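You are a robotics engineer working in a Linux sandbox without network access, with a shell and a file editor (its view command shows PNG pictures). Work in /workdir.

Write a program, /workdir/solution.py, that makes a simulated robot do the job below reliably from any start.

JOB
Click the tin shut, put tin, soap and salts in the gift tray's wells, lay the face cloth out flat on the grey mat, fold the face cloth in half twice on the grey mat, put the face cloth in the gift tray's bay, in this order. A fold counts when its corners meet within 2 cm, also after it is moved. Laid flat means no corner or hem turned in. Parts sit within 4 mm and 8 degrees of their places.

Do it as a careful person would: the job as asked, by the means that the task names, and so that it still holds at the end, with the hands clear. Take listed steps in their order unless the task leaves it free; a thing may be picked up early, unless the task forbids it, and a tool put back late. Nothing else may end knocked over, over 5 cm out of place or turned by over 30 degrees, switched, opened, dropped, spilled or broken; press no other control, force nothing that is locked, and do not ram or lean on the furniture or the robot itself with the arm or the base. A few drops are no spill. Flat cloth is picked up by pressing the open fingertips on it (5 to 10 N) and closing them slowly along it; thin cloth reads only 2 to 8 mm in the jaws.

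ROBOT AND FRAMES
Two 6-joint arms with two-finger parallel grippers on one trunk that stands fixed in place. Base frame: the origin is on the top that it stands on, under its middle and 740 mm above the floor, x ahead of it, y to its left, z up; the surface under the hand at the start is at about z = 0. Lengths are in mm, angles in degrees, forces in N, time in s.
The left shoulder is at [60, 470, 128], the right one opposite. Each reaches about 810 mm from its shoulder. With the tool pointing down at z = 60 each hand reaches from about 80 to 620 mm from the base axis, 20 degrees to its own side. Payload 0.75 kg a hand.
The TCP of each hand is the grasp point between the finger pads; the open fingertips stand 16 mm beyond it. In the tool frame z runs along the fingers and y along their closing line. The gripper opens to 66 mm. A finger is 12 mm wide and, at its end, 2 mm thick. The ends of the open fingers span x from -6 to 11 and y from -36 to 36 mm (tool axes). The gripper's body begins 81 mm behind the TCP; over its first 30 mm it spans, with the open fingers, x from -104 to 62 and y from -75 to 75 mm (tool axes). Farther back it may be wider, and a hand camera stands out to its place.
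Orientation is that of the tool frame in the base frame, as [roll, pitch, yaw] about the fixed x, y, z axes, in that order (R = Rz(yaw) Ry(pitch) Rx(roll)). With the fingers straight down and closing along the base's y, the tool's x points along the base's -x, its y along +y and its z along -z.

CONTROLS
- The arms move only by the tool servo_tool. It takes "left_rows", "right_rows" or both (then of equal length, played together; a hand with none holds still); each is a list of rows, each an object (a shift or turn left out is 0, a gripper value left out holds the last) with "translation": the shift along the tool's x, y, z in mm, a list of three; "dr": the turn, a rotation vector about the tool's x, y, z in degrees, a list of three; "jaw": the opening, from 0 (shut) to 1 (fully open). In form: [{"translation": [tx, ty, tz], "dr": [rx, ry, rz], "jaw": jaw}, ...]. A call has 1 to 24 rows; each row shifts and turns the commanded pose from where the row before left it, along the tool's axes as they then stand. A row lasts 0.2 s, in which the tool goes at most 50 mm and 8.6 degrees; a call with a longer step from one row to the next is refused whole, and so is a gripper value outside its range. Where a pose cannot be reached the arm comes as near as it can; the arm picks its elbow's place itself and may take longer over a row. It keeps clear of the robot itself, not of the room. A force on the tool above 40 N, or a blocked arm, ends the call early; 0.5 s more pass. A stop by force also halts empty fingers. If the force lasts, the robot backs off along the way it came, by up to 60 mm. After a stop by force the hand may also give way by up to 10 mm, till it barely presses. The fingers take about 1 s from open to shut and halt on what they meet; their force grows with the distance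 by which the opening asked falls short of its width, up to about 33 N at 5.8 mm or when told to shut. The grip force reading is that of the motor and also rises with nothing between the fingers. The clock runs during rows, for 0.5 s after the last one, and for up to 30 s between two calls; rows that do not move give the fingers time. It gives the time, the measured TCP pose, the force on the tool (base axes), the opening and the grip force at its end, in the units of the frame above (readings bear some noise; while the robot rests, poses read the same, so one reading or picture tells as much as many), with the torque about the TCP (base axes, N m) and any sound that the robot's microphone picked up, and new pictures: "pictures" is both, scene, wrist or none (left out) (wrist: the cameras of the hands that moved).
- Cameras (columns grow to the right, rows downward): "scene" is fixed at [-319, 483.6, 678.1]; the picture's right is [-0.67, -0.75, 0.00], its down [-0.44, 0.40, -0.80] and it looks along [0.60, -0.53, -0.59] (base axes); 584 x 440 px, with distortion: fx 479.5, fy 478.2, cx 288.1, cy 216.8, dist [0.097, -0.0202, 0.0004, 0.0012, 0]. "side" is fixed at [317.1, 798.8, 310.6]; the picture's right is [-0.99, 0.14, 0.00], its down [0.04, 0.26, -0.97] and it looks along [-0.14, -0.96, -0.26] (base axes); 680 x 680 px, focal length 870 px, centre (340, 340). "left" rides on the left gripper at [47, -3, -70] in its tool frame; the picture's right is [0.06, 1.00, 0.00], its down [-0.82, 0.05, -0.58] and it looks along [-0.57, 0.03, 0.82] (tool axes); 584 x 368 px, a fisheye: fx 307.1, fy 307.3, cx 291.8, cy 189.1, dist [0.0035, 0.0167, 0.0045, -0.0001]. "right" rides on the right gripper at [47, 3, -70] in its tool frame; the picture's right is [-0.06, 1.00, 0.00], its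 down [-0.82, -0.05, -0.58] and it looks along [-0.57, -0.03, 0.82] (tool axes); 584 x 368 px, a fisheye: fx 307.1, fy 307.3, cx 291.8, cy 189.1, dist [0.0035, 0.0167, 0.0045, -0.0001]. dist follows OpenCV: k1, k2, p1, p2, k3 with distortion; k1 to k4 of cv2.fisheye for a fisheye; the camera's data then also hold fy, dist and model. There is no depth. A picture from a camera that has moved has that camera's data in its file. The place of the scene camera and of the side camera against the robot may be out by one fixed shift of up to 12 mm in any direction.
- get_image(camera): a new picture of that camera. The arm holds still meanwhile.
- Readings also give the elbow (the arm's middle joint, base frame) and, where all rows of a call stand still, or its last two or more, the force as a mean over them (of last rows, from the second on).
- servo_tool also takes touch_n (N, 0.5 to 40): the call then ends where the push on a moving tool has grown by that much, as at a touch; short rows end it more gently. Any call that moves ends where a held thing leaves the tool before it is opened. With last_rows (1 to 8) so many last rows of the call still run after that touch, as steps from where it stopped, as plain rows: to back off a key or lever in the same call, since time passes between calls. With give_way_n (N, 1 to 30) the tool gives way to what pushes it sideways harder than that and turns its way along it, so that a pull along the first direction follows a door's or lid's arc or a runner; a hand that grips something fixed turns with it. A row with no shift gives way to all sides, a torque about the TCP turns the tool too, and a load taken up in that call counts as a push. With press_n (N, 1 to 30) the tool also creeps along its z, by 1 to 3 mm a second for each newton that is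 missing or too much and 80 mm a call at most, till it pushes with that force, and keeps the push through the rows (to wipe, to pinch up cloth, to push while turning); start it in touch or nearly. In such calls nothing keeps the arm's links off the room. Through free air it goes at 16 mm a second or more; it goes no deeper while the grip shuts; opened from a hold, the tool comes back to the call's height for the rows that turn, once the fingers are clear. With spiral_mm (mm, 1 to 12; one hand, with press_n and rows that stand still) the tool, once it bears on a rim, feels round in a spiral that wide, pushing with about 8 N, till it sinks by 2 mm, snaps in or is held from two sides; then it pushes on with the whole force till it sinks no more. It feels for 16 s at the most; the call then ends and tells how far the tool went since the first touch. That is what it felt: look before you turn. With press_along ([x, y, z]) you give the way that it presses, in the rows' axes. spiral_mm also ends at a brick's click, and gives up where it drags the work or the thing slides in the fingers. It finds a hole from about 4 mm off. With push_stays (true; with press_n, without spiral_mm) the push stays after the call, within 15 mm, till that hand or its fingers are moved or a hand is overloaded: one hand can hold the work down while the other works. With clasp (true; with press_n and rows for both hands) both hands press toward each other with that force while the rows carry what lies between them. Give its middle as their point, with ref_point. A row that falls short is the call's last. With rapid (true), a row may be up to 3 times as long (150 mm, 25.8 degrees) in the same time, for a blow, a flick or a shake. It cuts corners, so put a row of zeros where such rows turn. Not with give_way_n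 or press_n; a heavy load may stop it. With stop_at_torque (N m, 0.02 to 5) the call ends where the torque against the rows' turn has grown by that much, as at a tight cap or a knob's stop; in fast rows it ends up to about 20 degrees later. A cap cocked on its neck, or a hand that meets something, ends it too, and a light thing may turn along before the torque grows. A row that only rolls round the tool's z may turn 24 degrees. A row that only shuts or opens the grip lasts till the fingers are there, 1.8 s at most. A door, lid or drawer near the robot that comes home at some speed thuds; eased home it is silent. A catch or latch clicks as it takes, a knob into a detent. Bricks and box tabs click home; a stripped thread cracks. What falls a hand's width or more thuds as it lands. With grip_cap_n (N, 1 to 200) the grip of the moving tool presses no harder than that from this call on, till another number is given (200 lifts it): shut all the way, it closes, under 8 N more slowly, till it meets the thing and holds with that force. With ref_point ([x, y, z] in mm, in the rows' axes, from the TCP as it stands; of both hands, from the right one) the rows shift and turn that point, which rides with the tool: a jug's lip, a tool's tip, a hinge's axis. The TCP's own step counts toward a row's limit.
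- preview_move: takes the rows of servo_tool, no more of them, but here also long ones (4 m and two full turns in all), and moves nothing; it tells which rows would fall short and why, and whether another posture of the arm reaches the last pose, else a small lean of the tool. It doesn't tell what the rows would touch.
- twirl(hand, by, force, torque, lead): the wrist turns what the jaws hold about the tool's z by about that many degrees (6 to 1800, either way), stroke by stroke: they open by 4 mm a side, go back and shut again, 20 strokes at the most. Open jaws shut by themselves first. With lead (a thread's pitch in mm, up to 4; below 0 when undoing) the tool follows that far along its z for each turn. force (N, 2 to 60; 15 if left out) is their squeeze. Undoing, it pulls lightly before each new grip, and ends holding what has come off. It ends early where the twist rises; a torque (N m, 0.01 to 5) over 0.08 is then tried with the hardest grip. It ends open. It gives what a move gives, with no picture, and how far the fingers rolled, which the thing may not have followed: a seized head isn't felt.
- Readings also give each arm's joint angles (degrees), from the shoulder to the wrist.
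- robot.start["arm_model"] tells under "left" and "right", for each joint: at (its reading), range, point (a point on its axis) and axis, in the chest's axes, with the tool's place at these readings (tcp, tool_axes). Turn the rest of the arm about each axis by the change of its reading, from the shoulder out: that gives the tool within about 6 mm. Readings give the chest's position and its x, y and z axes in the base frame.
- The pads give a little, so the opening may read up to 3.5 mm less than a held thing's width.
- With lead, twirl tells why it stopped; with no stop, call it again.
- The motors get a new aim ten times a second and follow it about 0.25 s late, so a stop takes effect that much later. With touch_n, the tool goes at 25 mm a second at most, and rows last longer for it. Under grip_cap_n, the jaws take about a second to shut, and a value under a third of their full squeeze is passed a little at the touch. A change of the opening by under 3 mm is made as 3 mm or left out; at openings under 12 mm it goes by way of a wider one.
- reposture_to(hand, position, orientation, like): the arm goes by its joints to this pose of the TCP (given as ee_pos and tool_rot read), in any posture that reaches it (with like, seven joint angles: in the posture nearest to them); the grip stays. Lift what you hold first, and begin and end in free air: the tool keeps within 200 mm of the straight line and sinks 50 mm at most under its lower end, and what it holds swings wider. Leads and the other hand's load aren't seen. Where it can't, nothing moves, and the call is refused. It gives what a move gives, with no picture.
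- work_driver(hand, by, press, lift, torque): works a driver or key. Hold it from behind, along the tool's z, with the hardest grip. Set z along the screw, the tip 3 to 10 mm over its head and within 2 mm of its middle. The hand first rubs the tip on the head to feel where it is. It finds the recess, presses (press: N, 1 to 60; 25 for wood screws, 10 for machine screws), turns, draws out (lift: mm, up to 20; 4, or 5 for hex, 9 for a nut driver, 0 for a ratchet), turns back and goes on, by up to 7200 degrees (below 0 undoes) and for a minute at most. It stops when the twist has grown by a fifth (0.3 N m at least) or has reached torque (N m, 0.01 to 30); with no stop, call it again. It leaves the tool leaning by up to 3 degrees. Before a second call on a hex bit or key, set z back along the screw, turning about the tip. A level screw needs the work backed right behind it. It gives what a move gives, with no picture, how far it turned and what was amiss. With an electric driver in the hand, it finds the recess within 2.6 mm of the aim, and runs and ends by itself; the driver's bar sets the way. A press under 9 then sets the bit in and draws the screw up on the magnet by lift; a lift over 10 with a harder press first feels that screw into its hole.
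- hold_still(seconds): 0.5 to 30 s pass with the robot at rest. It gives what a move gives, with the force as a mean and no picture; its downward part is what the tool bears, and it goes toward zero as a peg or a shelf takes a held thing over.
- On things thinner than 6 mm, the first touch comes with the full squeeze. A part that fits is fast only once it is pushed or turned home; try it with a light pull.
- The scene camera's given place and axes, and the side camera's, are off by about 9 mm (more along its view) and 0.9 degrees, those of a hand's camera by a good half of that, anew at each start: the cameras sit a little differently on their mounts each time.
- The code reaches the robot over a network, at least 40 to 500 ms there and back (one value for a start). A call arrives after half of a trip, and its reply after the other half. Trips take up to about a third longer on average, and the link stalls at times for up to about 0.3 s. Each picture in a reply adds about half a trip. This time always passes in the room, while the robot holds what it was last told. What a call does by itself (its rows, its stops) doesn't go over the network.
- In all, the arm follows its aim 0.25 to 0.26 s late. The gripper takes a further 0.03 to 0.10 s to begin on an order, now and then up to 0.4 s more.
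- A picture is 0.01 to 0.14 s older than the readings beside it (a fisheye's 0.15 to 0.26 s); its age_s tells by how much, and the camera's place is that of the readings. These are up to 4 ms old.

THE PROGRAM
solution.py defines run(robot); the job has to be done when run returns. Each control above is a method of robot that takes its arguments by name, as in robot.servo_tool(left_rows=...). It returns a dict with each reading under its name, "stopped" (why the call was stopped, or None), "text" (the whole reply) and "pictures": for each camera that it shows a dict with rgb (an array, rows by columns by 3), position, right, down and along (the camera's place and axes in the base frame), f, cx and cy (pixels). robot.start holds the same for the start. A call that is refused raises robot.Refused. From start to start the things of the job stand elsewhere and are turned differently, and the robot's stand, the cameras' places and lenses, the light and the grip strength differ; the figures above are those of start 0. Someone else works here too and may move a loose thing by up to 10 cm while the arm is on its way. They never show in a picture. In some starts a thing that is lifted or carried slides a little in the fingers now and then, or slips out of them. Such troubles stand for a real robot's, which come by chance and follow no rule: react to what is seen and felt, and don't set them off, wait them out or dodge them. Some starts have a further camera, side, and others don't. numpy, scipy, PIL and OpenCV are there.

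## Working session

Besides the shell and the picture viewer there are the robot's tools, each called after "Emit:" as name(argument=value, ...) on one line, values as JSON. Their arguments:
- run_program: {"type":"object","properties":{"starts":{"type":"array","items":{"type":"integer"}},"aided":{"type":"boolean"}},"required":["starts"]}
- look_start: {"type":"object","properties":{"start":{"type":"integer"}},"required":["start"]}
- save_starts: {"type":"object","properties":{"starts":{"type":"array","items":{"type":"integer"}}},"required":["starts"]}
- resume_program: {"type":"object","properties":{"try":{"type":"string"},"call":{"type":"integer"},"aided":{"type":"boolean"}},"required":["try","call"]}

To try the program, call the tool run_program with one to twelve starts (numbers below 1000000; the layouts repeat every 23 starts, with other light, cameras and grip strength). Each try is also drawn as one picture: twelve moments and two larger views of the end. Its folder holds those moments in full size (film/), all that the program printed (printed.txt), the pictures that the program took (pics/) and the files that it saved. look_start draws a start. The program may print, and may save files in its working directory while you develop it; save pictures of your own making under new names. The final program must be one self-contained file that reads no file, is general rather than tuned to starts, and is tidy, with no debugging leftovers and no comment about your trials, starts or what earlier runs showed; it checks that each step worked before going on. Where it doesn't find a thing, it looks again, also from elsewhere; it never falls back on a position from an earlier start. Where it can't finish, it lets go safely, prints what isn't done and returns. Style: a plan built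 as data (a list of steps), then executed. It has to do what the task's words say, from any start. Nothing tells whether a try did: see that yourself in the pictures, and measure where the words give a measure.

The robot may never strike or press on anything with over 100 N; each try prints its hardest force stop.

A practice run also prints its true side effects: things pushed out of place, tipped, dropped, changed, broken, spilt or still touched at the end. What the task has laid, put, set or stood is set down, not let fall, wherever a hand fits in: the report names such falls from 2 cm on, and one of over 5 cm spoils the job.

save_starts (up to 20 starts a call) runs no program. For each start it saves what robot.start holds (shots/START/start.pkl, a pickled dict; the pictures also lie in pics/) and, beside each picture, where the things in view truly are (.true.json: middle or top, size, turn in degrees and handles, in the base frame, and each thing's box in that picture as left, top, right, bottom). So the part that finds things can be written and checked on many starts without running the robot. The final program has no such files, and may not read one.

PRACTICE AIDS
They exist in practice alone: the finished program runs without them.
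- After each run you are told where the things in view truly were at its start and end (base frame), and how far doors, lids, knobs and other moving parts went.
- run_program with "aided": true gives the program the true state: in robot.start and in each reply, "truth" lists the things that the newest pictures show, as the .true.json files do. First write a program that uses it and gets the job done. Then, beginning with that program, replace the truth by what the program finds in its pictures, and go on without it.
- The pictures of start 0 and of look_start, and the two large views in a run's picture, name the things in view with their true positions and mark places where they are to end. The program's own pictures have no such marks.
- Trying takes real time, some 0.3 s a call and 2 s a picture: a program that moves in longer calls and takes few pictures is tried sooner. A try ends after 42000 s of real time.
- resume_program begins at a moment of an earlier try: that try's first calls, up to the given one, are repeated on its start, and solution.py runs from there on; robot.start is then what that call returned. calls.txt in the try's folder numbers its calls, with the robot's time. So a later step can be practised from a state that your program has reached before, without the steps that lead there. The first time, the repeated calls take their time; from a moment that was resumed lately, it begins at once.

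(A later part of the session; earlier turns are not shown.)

Emit:
run_program(starts=[0,1,3,4,5,6,7,8,9,11,12,15], aided=true)

```text
start 0: the program ran to its end; ended at 366 s after 159 calls; force stops 0; side effects: none; picture: runs/014_start0/film.png
truly, at the start (base frame, mm): scrub tin middle [314.0, 137.0, 23.0], turned 147.0 degrees; soap bar middle [282.0, 269.0, 20.0], turned 139.0 degrees; bath salt tube middle [228.0, 189.0, 37.0], turned 147.0 degrees; tin lid middle [364.0, 220.0, 12.0], turned 147.0 degrees; face cloth middle [283.0, -546.0, 22.0], its own corners [[252.0, -615.0, 6.0], [335.0, -558.0, 3.0], [316.0, -409.0, 3.0], [188.0, -594.0, 5.0]], 33% lying open; grey mat top [185.0, -160.0, 0.0], turned 90.0 degrees; gift tray's bay top [300.0, 209.0, 6.0], turned 147.0 degrees; gift tray middle [278.0, 174.0, 12.0], turned 147.0 degrees
truly, at the end (base frame, mm): scrub tin middle [279.0, 49.0, 29.0], turned 145.0 degrees; soap bar middle [215.0, 89.0, 28.0], turned 148.0 degrees; bath salt tube middle [156.0, 126.0, 37.0], turned 148.0 degrees; tin lid middle [279.0, 49.0, 44.0], turned 148.0 degrees; face cloth middle [218.0, -208.0, 3.0], its own corners [[342.0, -364.0, 3.0], [361.0, -95.0, 4.0], [90.0, -55.0, 3.0], [73.0, -323.0, 6.0]], 98% lying open; grey mat top [185.0, -160.0, 0.0], turned 90.0 degrees; gift tray's bay top [300.0, 209.0, 6.0], turned 147.0 degrees; gift tray middle [278.0, 174.0, 12.0], turned 147.0 degrees
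wall 963 s | !  sits the tin 0.97 [-0.7 -1.5  1.3] 0.0 / !  sits the soap 0.96 [ 0.1 -1.   1.4] 0.6 / !  sits the salts 0.94 [ 2.3 -1.   3.6] 0.0 / !  sheet 0.68 [294. 267. 204. 230.] 37.3 True <0.70 [198 270 273 169]> / !  sheet 0.95 [275. 276. 271. 272.] 7.4 True <0.96 [272 270 263 273]> / !  sheet 0.96 [275. 272. 279. 274.] 6.3 True <0.97 [270 273 267 274]> / !  sheet 0.97 [275. 275. 279. 276.] 3.8 True <0.97 [270 273 267 273]> / !  sheet 0.96 [275. 275. 276. 274.] 3.9 True <0.97 [270 273 267 272]> / !  sheet 0.97 [276. 275. 278. 275.] 3.5 True <0.97 [271 273 267 271]> / !  sheet 0.97 [275. 274. 280. 276.] 4.5 True <0.98 [270 273 269 271]> / !  sheet 0.97 [275. 275. 280. 275.] 4.2 True <0.98 [270 273 269 272]> / ! trouble the face cloth would not lie flat

start 1: the program crashed; ended at 152 s after 76 calls; force stops 0; side effects: none; picture: runs/014_start1/film.png
truly, at the start (base frame, mm): scrub tin middle [242.0, 87.0, 23.0], turned 88.0 degrees; soap bar middle [340.0, 181.0, 20.0], turned 80.0 degrees; bath salt tube middle [244.0, 187.0, 37.0], turned 88.0 degrees; tin lid middle [339.0, 85.0, 12.0], turned 88.0 degrees; face cloth middle [306.0, -437.0, 22.0], its own corners [[272.0, -508.0, 3.0], [355.0, -454.0, 3.0], [352.0, -302.0, 3.0], [209.0, -481.0, 4.0]], 33% lying open; grey mat top [185.0, -110.0, 0.0], turned 90.0 degrees; gift tray's bay top [297.0, 135.0, 6.0], turned 88.0 degrees; gift tray middle [256.0, 136.0, 12.0], turned 88.0 degrees; cotton bud pot middle [675.0, -380.0, 48.0], turned -75.0 degrees
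truly, at the end (base frame, mm): scrub tin middle [147.0, 72.0, 29.0], turned 84.0 degrees; soap bar middle [151.0, 146.0, 28.0], turned 88.0 degrees; bath salt tube middle [152.0, 217.0, 37.0], turned 87.0 degrees; tin lid middle [147.0, 72.0, 44.0], turned 88.0 degrees; face cloth middle [365.0, -200.0, 9.0], its own corners [[366.0, -380.0, 3.0], [421.0, -287.0, 4.0], [444.0, -17.0, 3.0], [211.0, -156.0, 6.0]], 67% lying open; grey mat top [185.0, -110.0, 0.0], turned 90.0 degrees; gift tray's bay top [297.0, 135.0, 6.0], turned 88.0 degrees; cotton bud pot middle [675.0, -380.0, 48.0], turned -75.0 degrees; gift tray middle [256.0, 136.0, 12.0], turned 88.0 degrees; jar candle middle [665.0, -500.0, 45.0], turned -100.0 degrees
wall 383 s | !  sits the tin 0.97 [-0.2  1.4  1.8] 0.0 / !  sits the soap 0.97 [-0.3  0.9  2.7] -0.2 / !  sits the salts 0.94 [1.9 0.9 2.6] -0.0
Traceback (most recent call last):
  File "solution.py", line 1864, in run
    return _run(log)
  File "solution.py", line 1791, in run
    F.make_room(); F.lay_flat(); F.fold_once()
                   ~~~~~~~~~~^^
  File "solution.py", line 1703, in lay_flat
    self.draw_out()
    ~~~~~~~~~~~~~^^
  File "solution.py", line 1655, in draw_out
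    self.find(end + unit(start - end) * 150)
    ~~~~~~~~~^^^^^^^^^^^^^^^^^^^^^^^^^^^^^^^
  File "solution.py", line 1624, in find
    self.view = self.hands.view(arm, spot, height, scale)
                ~~~~~~~~~~~~~~~^^^^^^^^^^^^^^^^^^^^^^^^^^
  File "solution.py", line 1498, in view
    view = self.glance(arm, point, distance * scale, twist, tilt, height)
  File "solution.py", line 1484, in glance
    camera = self.world.look(arm, point, distance, twist, tilt, 25)
  File "solution.py", line 696, in look
    return self.camera(arm)
           ~~~~~~~~~~~^^^^^
  File "solution.py", line 683, in camera
    camera = Camera(self.rig.reply["pictures"][arm.side])
                    ~~~~~~~~~~~~~~~~~~~~~~~~~~^^^^^^^^^^
KeyError: 'right'

start 3: the program ran to its end; ended at 417 s after 192 calls; force stops 0; side effects: none; picture: runs/014_start3/film.png
truly, at the start (base frame, mm): scrub tin middle [267.0, 243.0, 23.0], turned -96.0 degrees; soap bar middle [164.0, 155.0, 20.0], turned -104.0 degrees; bath salt tube middle [259.0, 143.0, 37.0], turned -96.0 degrees; tin lid middle [170.0, 250.0, 12.0], turned -96.0 degrees; face cloth middle [283.0, -552.0, 21.0], its own corners [[271.0, -627.0, 5.0], [336.0, -551.0, 3.0], [284.0, -411.0, 3.0], [194.0, -623.0, 4.0]], 34% lying open; grey mat top [185.0, -210.0, 0.0], turned 90.0 degrees; gift tray's bay top [209.0, 198.0, 6.0], turned -96.0 degrees; gift tray middle [250.0, 194.0, 12.0], turned -96.0 degrees
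truly, at the end (base frame, mm): scrub tin middle [363.0, 249.0, 29.0], turned -95.0 degrees; soap bar middle [355.0, 176.0, 28.0], turned -96.0 degrees; bath salt tube middle [347.0, 108.0, 37.0], turned -97.0 degrees; tin lid middle [363.0, 249.0, 44.0], turned -94.0 degrees; face cloth middle [217.0, -210.0, 3.0], its own corners [[345.0, -361.0, 3.0], [357.0, -91.0, 4.0], [85.0, -60.0, 3.0], [74.0, -328.0, 7.0]], 98% lying open; grey mat top [185.0, -210.0, 0.0], turned 90.0 degrees; gift tray's bay top [210.0, 198.0, 6.0], turned -96.0 degrees; gift tray middle [250.0, 194.0, 12.0], turned -96.0 degrees
wall 1159 s | !  sits the tin 0.97 [-4.  -4.7  7.3] 0.0 / ! again the tin / ! again the tin / !  sits the tin 0.97 [-0.1  0.  -0.4] -0.0 / !  sits the soap 0.98 [ 0.4 -0.7  1.1] -0.0 / !  sits the salts 0.93 [-1.9 -1.9  4.8] -0.0 / !  sheet 0.71 [251. 291. 277. 201.] 31.2 True <0.74 [122 268 272 273]> / !  sheet 0.97 [277. 274. 277. 276.] 5.2 True <0.98 [272 273 268 275]> / !  sheet 0.97 [276. 275. 281. 273.] 5.4 True <0.98 [271 273 268 274]> / !  sheet 0.97 [278. 276. 279. 275.] 4.7 True <0.98 [272 274 265 273]> / !  sheet 0.97 [279. 277. 277. 275.] 5.3 True <0.98 [272 274 264 273]> / !  sheet 0.97 [276. 276. 280. 275.] 4.7 True <0.98 [271 273 267 273]> / !  sheet 0.97 [276. 275. 281. 275.] 5.4 True <0.98 [271 273 268 272]> / !  sheet 0.97 [274. 275. 281. 274.] 5.3 True <0.98 [270 273 269 273]> / ! trouble the face cloth would not lie flat

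start 4: the program ran to its end; ended at 428 s after 160 calls; force stops 0; side effects: face cloth is still touched; picture: runs/014_start4/film.png
truly, at the start (base frame, mm): scrub tin middle [204.0, 263.0, 23.0], turned -86.0 degrees; soap bar middle [117.0, 158.0, 20.0], turned -94.0 degrees; bath salt tube middle [213.0, 163.0, 37.0], turned -86.0 degrees; tin lid middle [108.0, 254.0, 12.0], turned -86.0 degrees; face cloth middle [310.0, -505.0, 20.0], its own corners [[286.0, -575.0, 4.0], [364.0, -515.0, 3.0], [335.0, -363.0, 3.0], [205.0, -560.0, 4.0]], 35% lying open; grey mat top [185.0, -210.0, 0.0], turned 90.0 degrees; gift tray's bay top [155.0, 209.0, 6.0], turned -86.0 degrees; gift tray middle [196.0, 212.0, 12.0], turned -86.0 degrees; cotton bud pot middle [675.0, -480.0, 48.0], turned -75.0 degrees
truly, at the end (base frame, mm): scrub tin middle [298.0, 288.0, 29.0], turned -93.0 degrees; soap bar middle [301.0, 214.0, 28.0], turned -86.0 degrees; bath salt tube middle [307.0, 144.0, 37.0], turned -86.0 degrees; tin lid middle [298.0, 288.0, 44.0], turned -87.0 degrees; face cloth middle [156.0, 214.0, 23.0], its own corners [[103.0, 138.0, 17.0], [148.0, 126.0, 10.0], [76.0, 160.0, 11.0], [97.0, 144.0, 22.0]], 27% lying open; grey mat top [185.0, -210.0, 0.0], turned 90.0 degrees; gift tray's bay top [155.0, 209.0, 6.0], turned -86.0 degrees; gift tray middle [196.0, 212.0, 12.0], turned -86.0 degrees; cotton bud pot middle [675.0, -480.0, 48.0], turned -75.0 degrees
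wall 1547 s | !  sits the tin 0.98 [-1.3  0.5 -0.2] 0.0 / !  sits the soap 0.97 [-0.3 -1.1 -0.9] 0.1 / !  sits the salts 0.94 [-1.1 -0.5  1.6] 0.0 / !  sheet 0.59 [193. 285. 220. 212.] 17.8 True <0.61 [102 261 274 162]> / !  sheet 0.90 [261. 275. 275. 276.] 33.5 True <0.90 [219 270 263 276]> / !  draw [ 308. -139.] [59. 54.] / !  draw [ 137. -295.] [-7. -7.] / !  sheet 0.98 [279. 273. 284. 276.] 3.8 True <1.00 [272 273 276 277]> / !  sheet 0.99 [283. 278. 272. 281.] 4.1 True <0.99 [277 276 265 278]> / !  gaps [6.8, 7.0] / !  strip [283. 139. 276. 144.] 5.6 <2: [-7  4  4] [-7  2  6]> / ! v -9 180 0 / !  gaps [8.4] / ! hang <4:59 al[-17  14  27 -24] ac[ -5  33 -16 -12] z[61 45 71 66] top204> / ! lay 190 45 100 <4:76 al[ -7 -17  30  -6] ac[ -5  39 -21 -13] z[3 3 5 8] top44> / ! lay 250 25 100 <4:81 al[ -6 -19  35 -10] ac[ -3  36 -24  -9] z[3 3 6 8] top49> / ! square [148. 145. 148. 147.] 11.9 <4:81 al[ -6 -20  35  -9] ac[ -3  36 -24  -9] z[3 3 6 8] top39> / !  gaps [9.2] / ! hangL 1 <4:67 al[ -9  -4  24 -12] ac[ -6  37 -23  -8] z[47 30 45 55] top192> / ! lost

start 5: the program ran to its end; ended at 438 s after 175 calls; force stops 0; side effects: none; picture: runs/014_start5/film.png
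truly, at the start (base frame, mm): scrub tin middle [288.0, 172.0, 23.0], turned 105.0 degrees; soap bar middle [354.0, 290.0, 20.0], turned 97.0 degrees; bath salt tube middle [261.0, 268.0, 37.0], turned 105.0 degrees; tin lid middle [381.0, 198.0, 12.0], turned 105.0 degrees; face cloth middle [271.0, -333.0, 21.0], its own corners [[260.0, -407.0, 5.0], [327.0, -338.0, 3.0], [285.0, -192.0, 3.0], [179.0, -399.0, 5.0]], 35% lying open; grey mat top [185.0, -60.0, 0.0], turned 90.0 degrees; gift tray's bay top [327.0, 233.0, 6.0], turned 105.0 degrees; gift tray middle [287.0, 223.0, 12.0], turned 105.0 degrees; cotton bud pot middle [675.0, -330.0, 48.0], turned -75.0 degrees
truly, at the end (base frame, mm): scrub tin middle [202.0, 131.0, 29.0], turned 102.0 degrees; soap bar middle [183.0, 203.0, 28.0], turned 105.0 degrees; bath salt tube middle [165.0, 271.0, 37.0], turned 100.0 degrees; tin lid middle [202.0, 131.0, 44.0], turned 104.0 degrees; face cloth middle [335.0, 239.0, 31.0], its own corners [[296.0, 169.0, 20.0], [315.0, 163.0, 16.0], [317.0, 164.0, 9.0], [297.0, 175.0, 9.0]], 21% lying open; grey mat top [185.0, -60.0, 0.0], turned 90.0 degrees; gift tray's bay top [327.0, 233.0, 6.0], turned 105.0 degrees; gift tray middle [287.0, 223.0, 12.0], turned 105.0 degrees; jar candle middle [665.0, -450.0, 45.0], turned -100.0 degrees; cotton bud pot middle [675.0, -330.0, 48.0], turned -75.0 degrees
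wall 1791 s | !  sits the tin 0.97 [ 0.2 -0.9  1. ] -0.0 / !  sits the soap 0.97 [-0.1  1.   1.5] 0.1 / !  sits the salts 0.94 [2.4 0.7 4. ] -0.0 / !  sheet 0.56 [164. 283. 221. 233.] 22.0 True <0.59 [ 93 261 273 163]> / !  sheet 0.93 [278. 283. 263. 267.] 29.5 True <0.95 [232 274 274 203]> / !  draw [ 176. -191.] [ -56. -106.] / !  draw [254. -53.] [37. 71.] / !  sheet 0.98 [278. 281. 279. 271.] 5.1 True <0.99 [267 273 277 272]> / !  draw [ 343. -104.] [109.   6.] / !  sheet 0.96 [276. 278. 274. 275.] 7.2 True <1.00 [269 275 276 268]> / !  sheet 0.99 [281. 279. 275. 278.] 4.2 True <1.00 [275 275 275 270]> / !  gaps [4.6, 6.6] / !  strip [286. 142. 277. 137.] 3.7 <0.51 [ 10 273  12 276]> / ! v -4 145 22 / !  gaps [8.8] / ! hang <4:48 al[-25 -11  12  23] ac[-2  9  1 -8] z[53 49 50 57] top204> / ! lay 190 45 40 <4:27 al[-6 -7  2 10] ac[ -7  11   5 -10] z[14 10  4  3] top46> / ! lay 250 25 90 <4:26 al[-4 -7 -3 14] ac[-9  8  7 -7] z[14 11  3  3] top46> / ! square [148. 143. 147. 145.] 4.4 <4:26 al[-4 -7 -3 14] ac[-9  8  7 -7] z[14 10  3  3] top40> / !  gaps [14.4] / ! hangL 2 <4:26 al[ -3 -11  -1  15] ac[-11   2   9   0] z[102  90  81  80] top193> / ! laid <4:23 al[ 6 -6 -7  7] ac[-9  7 10 -8] z[21 15  9  9] top71> / ! bay [160. 134. 114. 143.] [ 10.5 -13.2] <4:23 al[ 4 -7 -6  9] ac[-10   7  10  -7] z[20 16  9  9] top65>

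start 6: the program ran to its end; ended at 811 s after 316 calls; force stops 0; side effects: none; picture: runs/014_start6/film.png
truly, at the start (base frame, mm): scrub tin middle [285.0, 184.0, 23.0], turned -172.0 degrees; soap bar middle [176.0, 264.0, 20.0], turned 180.0 degrees; bath salt tube middle [186.0, 169.0, 37.0], turned -172.0 degrees; tin lid middle [270.0, 280.0, 12.0], turned -172.0 degrees; face cloth middle [277.0, -406.0, 22.0], its own corners [[249.0, -476.0, 6.0], [329.0, -418.0, 3.0], [301.0, -267.0, 3.0], [179.0, -457.0, 4.0]], 33% lying open; grey mat top [185.0, -110.0, 0.0], turned 90.0 degrees; gift tray's bay top [229.0, 230.0, 6.0], turned -172.0 degrees; gift tray middle [234.0, 189.0, 12.0], turned -172.0 degrees; cotton bud pot middle [675.0, -380.0, 48.0], turned -75.0 degrees
truly, at the end (base frame, mm): scrub tin middle [316.0, 93.0, 29.0], turned -170.0 degrees; soap bar middle [241.0, 84.0, 28.0], turned -172.0 degrees; bath salt tube middle [171.0, 74.0, 37.0], turned -173.0 degrees; tin lid middle [316.0, 93.0, 44.0], turned -174.0 degrees; face cloth middle [179.0, 197.0, 23.0], its own corners [[187.0, 261.0, 37.0], [65.0, 155.0, 9.0], [104.0, 116.0, 3.0], [158.0, 294.0, 11.0]], 36% lying open; grey mat top [185.0, -110.0, 0.0], turned 90.0 degrees; gift tray's bay top [229.0, 230.0, 6.0], turned -172.0 degrees; gift tray middle [234.0, 189.0, 12.0], turned -172.0 degrees; cotton bud pot middle [675.0, -380.0, 48.0], turned -75.0 degrees; jar candle middle [665.0, -500.0, 45.0], turned -100.0 degrees
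wall 2647 s | !  sits the tin 0.97 [-1.5 -0.8  1.6] -0.0 / !  sits the soap 0.97 [-0.4 -1.4  0.4] 0.2 / !  sits the salts 0.94 [ 3.  -2.5  6.4] -0.0 / !  sheet 0.65 [308. 289. 223. 157.] 56.5 True <0.66 [103 268 274 224]> / !  sheet 0.80 [247. 286. 289. 222.] 25.3 True <0.80 [144 271 276 275]> / !  draw [ 247. -238.] [ 162. -222.] / !  draw [ 247. -227.] [-136.  186.] / !  sheet 1.00 [272. 283. 284. 281.] 8.4 True <1.00 [272 268 269 273]> / !  draw [290. -75.] [52. 47.] / !  draw [ 146. -206.] [-29. -27.] / !  sheet 1.00 [276. 274. 288. 283.] 12.7 True <1.00 [275 272 257 268]> / !  draw [ 112. -224.] [-0. -0.] / !  draw [329. -53.] [31. 25.] / !  sheet 0.99 [282. 280. 285. 275.] 24.6 True <0.98 [268 274 270 242]> / !  draw [ 304. -270.] [  51. -142.] / !  sheet 1.01 [279. 283. 283. 281.] 5.0 True <1.00 [276 275 277 276]> / !  draw [ 341. -131.] [39. 85.] / !  sheet 1.00 [279. 281. 282. 276.] 3.2 True <1.00 [273 276 277 275]> / !  sheet 1.01 [281. 279. 283. 281.] 3.0 True <1.00 [277 278 277 271]> / !  gaps [7.8, 6.0] / !  strip [283. 139. 281. 141.] 6.1 <0.51 [ 19 273   7 278]> / ! v -9 145 -22 / !  gaps [9.2] / ! hang <4:40 al[-24  -4  12  16] ac[ 0  1 -1  1] z[75 68 64 79] top208> / ! lay 190 45 50 <4:35 al[ -6 -10  -8  24] ac[ 1  4 -2 -2] z[15  8  3  3] top42> / ! lay 250 25 100 <4:37 al[ -6 -12  -7  25] ac[-2  4 -2 -1] z[16  7  3  3] top46> / ! square [151. 141. 153. 138.] 3.2 <4:37 al[ -6 -12  -8  25] ac[-2  4 -1 -1] z[16  7  3  3] top39> / !  gap 4.8 / ! hangL 0 <4:41 al[-22  -1   9

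start 7: the program ran to its end; ended at 387 s after 164 calls; force stops 0; side effects: none; picture: runs/014_start7/film.png
truly, at the start (base frame, mm): scrub tin middle [304.0, 177.0, 23.0], turned -175.0 degrees; soap bar middle [198.0, 263.0, 20.0], turned 177.0 degrees; bath salt tube middle [204.0, 167.0, 37.0], turned -175.0 degrees; tin lid middle [294.0, 274.0, 12.0], turned -175.0 degrees; face cloth middle [316.0, -575.0, 21.0], its own corners [[284.0, -648.0, 5.0], [366.0, -592.0, 3.0], [358.0, -439.0, 3.0], [210.0, -613.0, 5.0]], 34% lying open; grey mat top [185.0, -210.0, 0.0], turned 90.0 degrees; gift tray's bay top [250.0, 226.0, 6.0], turned -175.0 degrees; gift tray middle [253.0, 185.0, 12.0], turned -175.0 degrees
truly, at the end (base frame, mm): scrub tin middle [328.0, 84.0, 29.0], turned -179.0 degrees; soap bar middle [256.0, 79.0, 28.0], turned -175.0 degrees; bath salt tube middle [187.0, 74.0, 37.0], turned -175.0 degrees; tin lid middle [328.0, 84.0, 44.0], turned -174.0 degrees; face cloth middle [220.0, -216.0, 3.0], its own corners [[345.0, -370.0, 3.0], [361.0, -100.0, 4.0], [89.0, -65.0, 3.0], [76.0, -330.0, 6.0]], 97% lying open; grey mat top [185.0, -210.0, 0.0], turned 90.0 degrees; gift tray's bay top [250.0, 226.0, 6.0], turned -175.0 degrees; gift tray middle [253.0, 185.0, 12.0], turned -175.0 degrees
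wall 1093 s | !  sits the tin 0.97 [ 0.7 -0.5  1. ] 0.0 / !  sits the soap 0.97 [-0.8 -1.2  1.1] -0.2 / !  sits the salts 0.94 [ 1.  -1.9  2.7] 0.0 / !  sheet 0.68 [283. 289. 277. 160.] 28.6 True <0.69 [106 272 271 275]> / !  sheet 0.96 [279. 277. 271. 274.] 5.7 True <0.97 [273 274 261 274]> / !  sheet 0.97 [278. 275. 277. 274.] 5.4 True <0.97 [270 274 266 272]> / !  sheet 0.97 [279. 276. 276. 274.] 4.3 True <0.97 [271 275 264 272]> / !  sheet 0.97 [277. 276. 278. 274.] 4.6 True <0.97 [271 275 266 272]> / !  sheet 0.97 [277. 276. 279. 274.] 5.0 True <0.97 [270 275 266 271]> / !  sheet 0.97 [278. 276. 278. 274.] 5.2 True <0.97 [270 274 265 271]> / !  sheet 0.97 [277. 277. 278. 274.] 4.8 True <0.97 [270 275 265 272]> / ! trouble the face cloth would not lie flat

start 8: the program ran to its end; ended at 451 s after 164 calls; force stops 0; side effects: none; picture: runs/014_start8/film.png
truly, at the start (base frame, mm): scrub tin middle [213.0, 35.0, 23.0], turned 41.0 degrees; soap bar middle [349.0, 29.0, 20.0], turned 33.0 degrees; bath salt tube middle [287.0, 103.0, 37.0], turned 41.0 degrees; tin lid middle [279.0, -36.0, 12.0], turned 41.0 degrees; face cloth middle [294.0, -450.0, 21.0], its own corners [[263.0, -521.0, 5.0], [346.0, -465.0, 3.0], [330.0, -313.0, 3.0], [199.0, -499.0, 6.0]], 34% lying open; grey mat top [185.0, -160.0, 0.0], turned 90.0 degrees; gift tray's bay top [286.0, 28.0, 6.0], turned 41.0 degrees
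truly, at the end (base frame, mm): scrub tin middle [142.0, 101.0, 29.0], turned 34.0 degrees; soap bar middle [201.0, 148.0, 28.0], turned 40.0 degrees; bath salt tube middle [252.0, 193.0, 37.0], turned 45.0 degrees; tin lid middle [142.0, 101.0, 44.0], turned 37.0 degrees; face cloth middle [302.0, 25.0, 19.0], its own corners [[385.0, 39.0, 26.0], [398.0, 43.0, 9.0], [384.0, 75.0, 26.0], [381.0, 35.0, 9.0]], 30% lying open; grey mat top [185.0, -160.0, 0.0], turned 90.0 degrees; gift tray's bay top [288.0, 31.0, 6.0], turned 40.0 degrees; gift tray middle [262.0, 63.0, 12.0], turned 40.0 degrees
wall 1561 s | !  sits the tin 0.98 [0.5 1.1 1.2] 0.0 / !  sits the soap 0.98 [0.3 0.4 1.7] 0.3 / !  sits the salts 0.94 [1.7 2.6 5.1] -0.0 / !  tray off [ -0.5 115.5] 41.5 / !  tray off [2.2 3.2] 41.6 / !  sheet 0.68 [265. 287. 277. 178.] 26.6 True <0.72 [117 271 273 274]> / !  sheet 0.99 [278. 279. 279. 276.] 3.5 True <0.98 [272 277 276 277]> / !  gaps [8.1, 6.3] / !  strip [278. 126. 290. 123.] 8.0 <0.46 [ 34 272  46 276]> / ! v -9 180 22 / !  gaps [8.5] / ! hang <4:68 al[-33  -2   1  34] ac[ -3 -16  11   8] z[52 48 15 48] top203> / ! lay 250 35 100 <4:61 al[ -6  -4 -25  36] ac[ -3 -22  14  11] z[14  3  3  2] top44> / ! lay 190 35 100 <4:70 al[ -5  -5 -29  40] ac[  0 -21  17   4] z[15  3  3  2] top42> / ! square [134. 138. 180. 165.] 32.6 <4:71 al[ -5  -5 -30  40] ac[  0 -21  17   4] z[14  3  3  2] top46> / !  gap 7.0 / ! hangL 0 <4:47 al[-20   7 -13  26] ac[ -6 -11  10   7] z[49 34  3 38] top191> / ! laid <4:43 al[  9  -4 -19  14] ac[ -5 -11  22  -6] z[28 14 31  9] top55> / ! bay [184. 150. 141. 146.] [ 11.3 -15.3] <4:42 al[  9  -5 -18  14] ac[ -4 -11  21  -6] z[28 13 31  9] top48> / !  tray off [   1.3 -109.7] 41.4 / !  tray off [ -2.3 -11.5] 40.1 / !  tray off [-3.3 -3.8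] 40.4

start 9: the program ran to its end; ended at 290 s after 130 calls; force stops 0; side effects: none; picture: runs/014_start9/film.png
truly, at the start (base frame, mm): scrub tin middle [299.0, 244.0, 23.0], turned -136.0 degrees; soap bar middle [163.0, 243.0, 20.0], turned -144.0 degrees; bath salt tube middle [229.0, 173.0, 37.0], turned -136.0 degrees; tin lid middle [230.0, 312.0, 12.0], turned -136.0 degrees; face cloth middle [305.0, -537.0, 21.0], its own corners [[285.0, -610.0, 7.0], [361.0, -547.0, 3.0], [327.0, -397.0, 3.0], [213.0, -598.0, 4.0]], 34% lying open; grey mat top [185.0, -210.0, 0.0], turned 90.0 degrees; gift tray's bay top [226.0, 247.0, 6.0], turned -136.0 degrees; gift tray middle [255.0, 218.0, 12.0], turned -136.0 degrees
truly, at the end (base frame, mm): scrub tin middle [379.0, 190.0, 29.0], turned -137.0 degrees; soap bar middle [324.0, 136.0, 28.0], turned -136.0 degrees; bath salt tube middle [275.0, 88.0, 37.0], turned -136.0 degrees; tin lid middle [379.0, 190.0, 44.0], turned -136.0 degrees; face cloth middle [234.0, -203.0, 7.0], its own corners [[168.0, -339.0, 4.0], [185.0, -66.0, 3.0], [174.0, -61.0, 5.0], [159.0, -335.0, 11.0]], 52% lying open; grey mat top [185.0, -210.0, 0.0], turned 90.0 degrees; gift tray's bay top [226.0, 247.0, 6.0], turned -135.0 degrees; gift tray middle [255.0, 217.0, 12.0], turned -135.0 degrees; body gel board middle [545.0, -275.0, -201.0], turned -90.0 degrees; cotton bud pot middle [675.0, -480.0, 48.0], turned -75.0 degrees; jar candle middle [665.0, -600.0, 45.0], turned -100.0 degrees
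wall 838 s | !  sits the tin 0.97 [-1.8 -0.1  1. ] 0.0 / !  sits the soap 0.97 [ 0.7 -0.8  1.6] -0.1 / !  sits the salts 0.93 [-0.6 -0.8 -0.1] -0.0 / !  sheet 0.72 [261. 289. 281. 194.] 30.5 True <0.73 [121 270 272 273]> / !  sheet 0.96 [276. 278. 275. 267.] 10.8 True <0.97 [272 272 264 274]> / !  draw [ 318. -119.] [32. 38.] / !  draw [ 158. -300.] [-13. -15.] / !  sheet 0.99 [281. 275. 281. 277.] 5.8 True <1.00 [274 274 273 276]> / !  sheet 1.00 [282. 279. 278. 281.] 3.7 True <1.00 [277 275 268 278]> / !  gaps [6.6, 6.2] / ! trouble the left arm is held up

start 11: the program crashed; ended at 256 s after 116 calls; force stops 0; side effects: none; picture: runs/014_start11/film.png
truly, at the start (base frame, mm): scrub tin middle [231.0, 211.0, 23.0], turned -39.0 degrees; soap bar middle [249.0, 76.0, 20.0], turned -47.0 degrees; bath salt tube middle [311.0, 150.0, 37.0], turned -39.0 degrees; tin lid middle [172.0, 134.0, 12.0], turned -39.0 degrees; face cloth middle [285.0, -480.0, 23.0], its own corners [[284.0, -554.0, 6.0], [335.0, -471.0, 3.0], [251.0, -342.0, 3.0], [225.0, -564.0, 4.0]], 31% lying open; grey mat top [185.0, -210.0, 0.0], turned 90.0 degrees; gift tray's bay top [237.0, 138.0, 6.0], turned -39.0 degrees; gift tray middle [263.0, 170.0, 12.0], turned -39.0 degrees
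truly, at the end (base frame, mm): scrub tin middle [276.0, 295.0, 29.0], turned -43.0 degrees; soap bar middle [334.0, 250.0, 28.0], turned -38.0 degrees; bath salt tube middle [236.0, 138.0, 37.0], turned -34.0 degrees; tin lid middle [276.0, 295.0, 44.0], turned -39.0 degrees; face cloth middle [285.0, -480.0, 23.0], its own corners [[284.0, -554.0, 6.0], [335.0, -471.0, 3.0], [251.0, -342.0, 3.0], [225.0, -564.0, 4.0]], 31% lying open; grey mat top [185.0, -210.0, 0.0], turned 90.0 degrees; gift tray's bay top [237.0, 138.0, 6.0], turned -39.0 degrees; gift tray middle [263.0, 170.0, 12.0], turned -39.0 degrees
wall 628 s | !  sits the tin 0.97 [-1.5 -0.1  1.3] 0.0 / !  sits the soap 0.96 [-0.2  0.8 -0.7] 0.5 / ! again the salts / ! again the salts / ! again the salts / ! again the salts / ! again the salts
Traceback (most recent call last):
  File "solution.py", line 1864, in run
    return _run(log)
  File "solution.py", line 1788, in run
    for p in (SHUT_TIN,SOAP,SALTS): P.fill_well(p)
                                    ~~~~~~~~~~~^^^
  File "solution.py", line 1467, in fill_well
    raise Trouble(part.name + " did not go into the well")
<run_path>.Trouble: the salts did not go into the well

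start 12: the program ran to its end; ended at 419 s after 176 calls; force stops 0; side effects: none; picture: runs/014_start12/film.png
truly, at the start (base frame, mm): scrub tin middle [222.0, 262.0, 23.0], turned -75.0 degrees; soap bar middle [156.0, 144.0, 20.0], turned -83.0 degrees; bath salt tube middle [249.0, 166.0, 37.0], turned -75.0 degrees; tin lid middle [129.0, 236.0, 12.0], turned -75.0 degrees; face cloth middle [309.0, -542.0, 23.0], its own corners [[299.0, -616.0, 5.0], [359.0, -537.0, 3.0], [291.0, -402.0, 3.0], [231.0, -619.0, 4.0]], 32% lying open; grey mat top [185.0, -210.0, 0.0], turned 90.0 degrees; gift tray's bay top [183.0, 201.0, 6.0], turned -75.0 degrees; gift tray middle [223.0, 211.0, 12.0], turned -75.0 degrees
truly, at the end (base frame, mm): scrub tin middle [309.0, 304.0, 29.0], turned -80.0 degrees; soap bar middle [326.0, 231.0, 28.0], turned -76.0 degrees; bath salt tube middle [344.0, 164.0, 37.0], turned -75.0 degrees; tin lid middle [309.0, 304.0, 44.0], turned -76.0 degrees; face cloth middle [164.0, 198.0, 20.0], its own corners [[94.0, 148.0, 27.0], [107.0, 123.0, 9.0], [88.0, 161.0, 33.0], [103.0, 147.0, 31.0]], 28% lying open; grey mat top [185.0, -210.0, 0.0], turned 90.0 degrees; gift tray's bay top [183.0, 201.0, 6.0], turned -75.0 degrees; gift tray middle [223.0, 211.0, 12.0], turned -75.0 degrees; cotton bud pot middle [675.0, -480.0, 48.0], turned -75.0 degrees
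wall 1499 s | !  sits the tin 0.98 [-2.2 -0.   0.9] 0.0 / !  sits the soap 0.98 [ 0.4 -1.3 -0.4] -0.1 / !  sits the salts 0.94 [-0.3 -1.2  0.2] 0.0 / !  sheet 0.71 [254. 290. 276. 200.] 36.9 True <0.75 [125 268 274 276]> / !  sheet 0.95 [271. 271. 278. 273.] 4.8 True <0.98 [271 272 271 276]> / !  sheet 0.93 [275. 269. 269. 270.] 8.2 True <0.98 [270 274 269 273]> / !  draw [ 346. -179.] [123.  35.] / !  sheet 0.96 [274. 278. 271. 278.] 6.8 True <0.99 [275 273 268 277]> / !  sheet 0.98 [277. 276. 277. 277.] 4.9 True <1.00 [276 275 275 277]> / !  gaps [6.8, 7.0] / !  strip [283. 137. 276. 139.] 4.6 <2: [-11   2   3] [-8  0  8]> / ! v -4 180 22 / !  gaps [8.5] / ! hang <4:62 al[ -8  17  26 -35] ac[-5 12 -8  1] z[50 37 50 53] top212> / ! lay 290 45 100 <4:35 al[ -2 -10  16  -3] ac[-2 17 -8 -7] z[11  3  4 20] top45> / ! lay 220 35 100 <4:40 al[-5 -8 20 -7] ac[ -1  15 -13  -2] z[10  3  5 19] top44> / ! square [142. 140. 151. 139.] 4.7 <4:40 al[-5 -9 20 -6] ac[  0  16 -13  -3] z[10  3  5 19] top38> / !  gaps [7.2] / ! hangL 1 <4:63 al[-12   4  35 -27] ac[-8 17  1 -9] z[52 24 39 64] top175> / ! laid <4:42 al[  4 -23  18   1] ac[-2  3 -6  5] z[27  9 33 31] top68> / ! bay [134. 141. 165. 150.] [  1.9 -22.6] <4:42 al[  4 -23  18   1] ac[-3  3 -6  5] z[27  9 33 31] top55>

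start 15: the program ran to its end; ended at 375 s after 162 calls; force stops 0; side effects: none; picture: runs/014_start15/film.png
truly, at the start (base frame, mm): scrub tin middle [225.0, 52.0, 23.0], turned 45.0 degrees; soap bar middle [361.0, 55.0, 20.0], turned 37.0 degrees; bath salt tube middle [295.0, 124.0, 37.0], turned 45.0 degrees; tin lid middle [295.0, -15.0, 12.0], turned 45.0 degrees; face cloth middle [323.0, -411.0, 21.0], its own corners [[309.0, -487.0, 7.0], [379.0, -418.0, 3.0], [335.0, -269.0, 3.0], [246.0, -479.0, 4.0]], 34% lying open; grey mat top [185.0, -110.0, 0.0], turned 90.0 degrees; gift tray's bay top [298.0, 50.0, 6.0], turned 45.0 degrees; gift tray middle [269.0, 79.0, 12.0], turned 45.0 degrees; cotton bud pot middle [675.0, -380.0, 48.0], turned -75.0 degrees; jar candle middle [665.0, -500.0, 45.0], turned -100.0 degrees
truly, at the end (base frame, mm): scrub tin middle [151.0, 117.0, 29.0], turned 36.0 degrees; soap bar middle [208.0, 167.0, 28.0], turned 43.0 degrees; bath salt tube middle [257.0, 214.0, 37.0], turned 44.0 degrees; tin lid middle [151.0, 117.0, 44.0], turned 38.0 degrees; face cloth middle [317.0, 58.0, 21.0], its own corners [[244.0, 82.0, 28.0], [230.0, 76.0, 21.0], [233.0, 82.0, 11.0], [215.0, 49.0, 9.0]], 26% lying open; grey mat top [185.0, -110.0, 0.0], turned 90.0 degrees; gift tray's bay top [300.0, 54.0, 6.0], turned 43.0 degrees; gift tray middle [272.0, 84.0, 12.0], turned 43.0 degrees; cotton bud pot middle [675.0, -380.0, 48.0], turned -75.0 degrees; jar candle middle [665.0, -500.0, 45.0], turned -100.0 degrees
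wall 1560 s | !  sits the tin 0.98 [-0.2  1.2  1.2] 0.0 / !  sits the soap 0.97 [-0.7  0.8  1.4] 0.6 / !  sits the salts 0.94 [1.6 1.5 3.4] -0.0 / !  tray off [ -1.7 146.6] 44.2 / !  tray off [-2.3  5.2] 44.7 / !  sheet 0.71 [258. 292. 281. 191.] 33.7 True <0.72 [114 270 273 274]> / !  sheet 1.01 [281. 282. 278. 283.] 4.4 True <0.99 [270 277 276 275]> / !  gaps [5.5, 7.7] / !  strip [282. 138. 287. 140.] 9.1 <0.51 [ 20 276  12 277]> / ! v -9 180 -22 / !  gaps [8.6] / ! hang <4:45 al[-23 -17  18  22] ac[ 3 -2 -7  7] z[80 74 72 80] top208> / ! lay 290 45 90 <4:31 al[-4 -7 -8 19] ac[ 1 -6 -6 10] z[17 11  3  3] top46> / ! lay 220 35 100 <4:35 al[-7 -6 -7 21] ac[ 3 -9 -6 12] z[16 10  3  3] top49> / ! square [146. 139. 156. 138.] 4.0 <4:35 al[-7 -6 -7 21] ac[ 3 -9 -6 12] z[16 10  3  3] top47> / !  gaps [12.5] / ! hangL 3 <4:54 al[-26 -18  17  27] ac[-2 -5 -6 13] z[84 62 57 15] top185> / ! laid <4:45 al[ 17   2   8 -28] ac[ 2 -2 -5  5] z[28 21 12  9] top56> / ! bay [136. 155. 135. 134.] [ 9.2 -0.8] <4:44 al[ 17   2   8 -27] ac[ 3 -3 -6  6] z[28 21 12  9] top52> / !  tray off [  -2.1 -140.8] 44.5 / !  tray off [ -3.2 -13.8] 41.8 / !  tray off [-5.5 -4.8] 42.1
```

```bash
cd /workdir; echo S1; grep "^#" runs/014_start1/trace.txt | tail -3 | cut -c1-420; echo S9; grep "^#" runs/014_start9/trace.txt | tail -8 | cut -c1-380; echo S4;  grep "^#" runs/014_start4/trace.txt | tail -3 | cut -c1-380; echo S11; grep -n "spot the salts\|in jaws\|felt\|down\|stopped\|again" runs/014_start11/trace.txt | tail -42 | cut -c1-200
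```

```text
S1
#74 t146.1 w368 R [430.5 -19.1  19.4] F[ -9. -12.   5.] g0.0/22  
#75 t147.3 w376 R [427.6 -18.8  60.1] F[-3. -4. -2.] g0.0/23  
#76 t152.1 w383 R [ 473.8 -138.   102.7] F[-2. -1. -1.] g66.0/0  right hand out of reach, approached as far as the arm can: row 19 (row 19: the arm is stretched; short by 5.0 mm and 3.0 degrees)
S9
#123 t268.4 w696 L [227.1 -85.1  22.6] F[-2. 10.  7.] g6.6/19 R [ 222.2 -324.7   19.5] F[ 3.  1. 10.] g6.2/24  
#124 t273.9 w751 L [264.5 -79.5  31.5] F[-7. 12.  2.] g6.6/17 R [ 254.2 -329.1   31.7] F[-5. -0.  1.] g6.2/24  
#125 t275.1 w769 L [296.8 -81.4  34.7] F[-6.  8.  1.] g6.6/18 R [ 283.6 -329.    29.4] F[-6. -0.  1.] g6.2/24  
#126 t281.1 w816 L [297.1 -82.2  33.5] F[-7. 10.  0.] g21.4/0 R [ 284.2 -329.4   28.7] F[-2. -0.  2.] g22.2/0  
#127 t283.0 w826 L [321.3 -61.8 110.6] F[-4.  4. -0.] g21.4/0 R [ 311.9 -336.2  109.3] F[ 0.  1. -5.] g22.2/0  
#128 t285.5 w831 L [323.4  31.  199.4] F[-3.  2.  1.] g21.4/0  left hand out of reach, approached as far as the arm can: row 8 (row 8: joint 5 at its end (1 is at the shoulder); short by 20.0 mm and 9.0 degrees)
#129 t288.2 w836 L [352.4  48.  257. ] F[  9. -11.   5.] g21.4/0  
#130 t289.5 w838 L [372.1  57.7 217.8] F[-3.  4. -1.] g21.4/0  left hand out of reach, approached as far as the arm can: row 3 (row 3: the arm is stretched; short by 48.0 mm and 9.0 degrees)
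S4
#158 get_image side
#159 t422.6 w1498 L [164.4  63.  238.5] F[ 1. -5. -0.] g8.6/29  
#160 t427.6 w1547 L [153.5 263.3  51. ] F[ 3. -5. -2.] g8.4/28  left hand out of reach, approached as far as the arm can: row 20 (row 20: the arm would meet the robot's body; short by 10.0 mm and 0.0 degrees)
S11
50:   in jaws 0.99 [-0.  -0.2 -0.4] 49.7
52:   in jaws 0.99 [-0.1  0.1 -0.4] 49.7
58:   felt [ 0.7 -0.1 -3.4 -0.2  0.1 -0.2] [ 3.4 -3.6  1.1]
60:   down [ -0.5   0.7 -12.6   0.1   0.1  -0.3] [ 1.9 -0.1  4.1]
76:   in jaws 0.98 [-0.1 -0.   1.4] 39.2
78:   in jaws 0.97 [ 0.2  0.  -0. ] 39.2
84:   felt [ 0.9 -2.  -3.5 -0.3  0.1 -0.4] [ 3.4 -3.8 -2.2]
86:   down [  0.2   1.3 -10.3   0.2   0.1   0.1] [0.8 0.  5.4]
94:   spot the salts 0.94 [50.9 14.   6. ]
97:   spot the salts 0.87 [50.7 14.2  6. ]
102:   in jaws 0.92 [ 0.6 -0.6 -4.4] 23.8
104:   in jaws 0.88 [-0.3 -0.1  2.8] 23.8
111:   in jaws 0.92 [ 0.2  0.1 -2.4] 23.8
116:! again the salts
119:   spot the salts 0.93 [  0.3 -40.6   6. ]
122:   spot the salts 0.95 [  0.2 -41.6   6. ]
125:   spot the salts 0.91 [  0.6 -41.9   6. ]
130:   in jaws 0.96 [ 0.8  0.1 -2.3] 23.4
132:   in jaws 0.93 [-0.3  0.1  2.7] 23.4
136:   in jaws 0.97 [ 0.1 -0.1 -1.5] 23.4
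141:! again the salts
144:   spot the salts 0.92 [ -0.5 -39.3   6. ]
147:   spot the salts 0.94 [ -0.4 -40.1   6. ]
150:   spot the salts 0.92 [ -1.  -39.8   6. ]
155:   in jaws 0.96 [ 0.5  0.2 -2.1] 23.4
157:   in jaws 0.92 [-0.1  0.   4.7] 23.4
161:   in jaws 0.96 [-0.  -0.1  0.7] 23.4
166:! again the salts
169:   spot the salts 0.93 [  0.2 -39.9   6. ]
172:   spot the salts 0.95 [  0.1 -40.6   6. ]
175:   spot the salts 0.91 [ -0.1 -40.3   6. ]
180:   in jaws 0.93 [ 0.5 -0.5 -3.5] 23.8
182:   in jaws 0.91 [-0.2  0.1  2.1] 23.8
186:   in jaws 0.94 [ 0.1 -0.1 -1.4] 23.8
191:! again the salts
194:   spot the salts 0.93 [  0.5 -41.2   6. ]
197:   spot the salts 0.94 [  0.6 -41.9   6. ]
200:   spot the salts 0.91 [  0.3 -41.7   6. ]
205:   in jaws 0.96 [ 0.3  0.  -2.5] 23.4
207:   in jaws 0.93 [-0.3  0.   2.6] 23.4
211:   in jaws 0.97 [ 0.1 -0.  -1.7] 23.4
216:! again the salts
```

```bash
cd /workdir; for s in 4 5 6 8 12 15; do echo s$s; grep -B1 -h "strip\|sheet" runs/014_start$s/trace.txt | grep "cloth" | tail -2; done; python3 dev/stage.py 14 5,12,15 side 7 0.72 -48:9999
```

```text
s4
   cloth [[356, -338, 3], [363, -61, 4], [87, -56, 3], [79, -321, 6]] 0.99 13.0
   cloth [[162, -327, 5], [177, -54, 3], [170, -50, 7], [155, -325, 11]] 0.5 27.0
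s5
   cloth [[91, -225, 3], [366, -215, 4], [358, 60, 3], [83, 45, 7]] 1.0 9.0
   cloth [[175, -227, 5], [184, -222, 3], [173, 51, 5], [166, 49, 15]] 0.51 29.0
s6
   cloth [[88, -278, 3], [365, -289, 4], [369, -11, 3], [92, -7, 3]] 1.0 8.0
   cloth [[168, -290, 8], [151, -284, 3], [157, -11, 5], [162, -12, 10]] 0.51 21.0
s8
   cloth [[93, -336, 3], [365, -334, 4], [369, -57, 3], [93, -59, 6]] 0.98 9.0
   cloth [[183, -343, 11], [213, -330, 3], [213, -58, 3], [168, -67, 10]] 0.46 18.0
s12
   cloth [[364, -331, 3], [360, -55, 4], [85, -53, 3], [87, -328, 6]] 1.0 7.0
   cloth [[178, -329, 3], [179, -55, 3], [168, -53, 6], [170, -329, 11]] 0.49 28.0
s15
   cloth [[97, -285, 3], [367, -277, 4], [365, 0, 3], [89, -10, 8]] 0.99 10.0
   cloth [[172, -286, 8], [156, -276, 3], [162, 0, 9], [167, -9, 15]] 0.51 20.0
24
```

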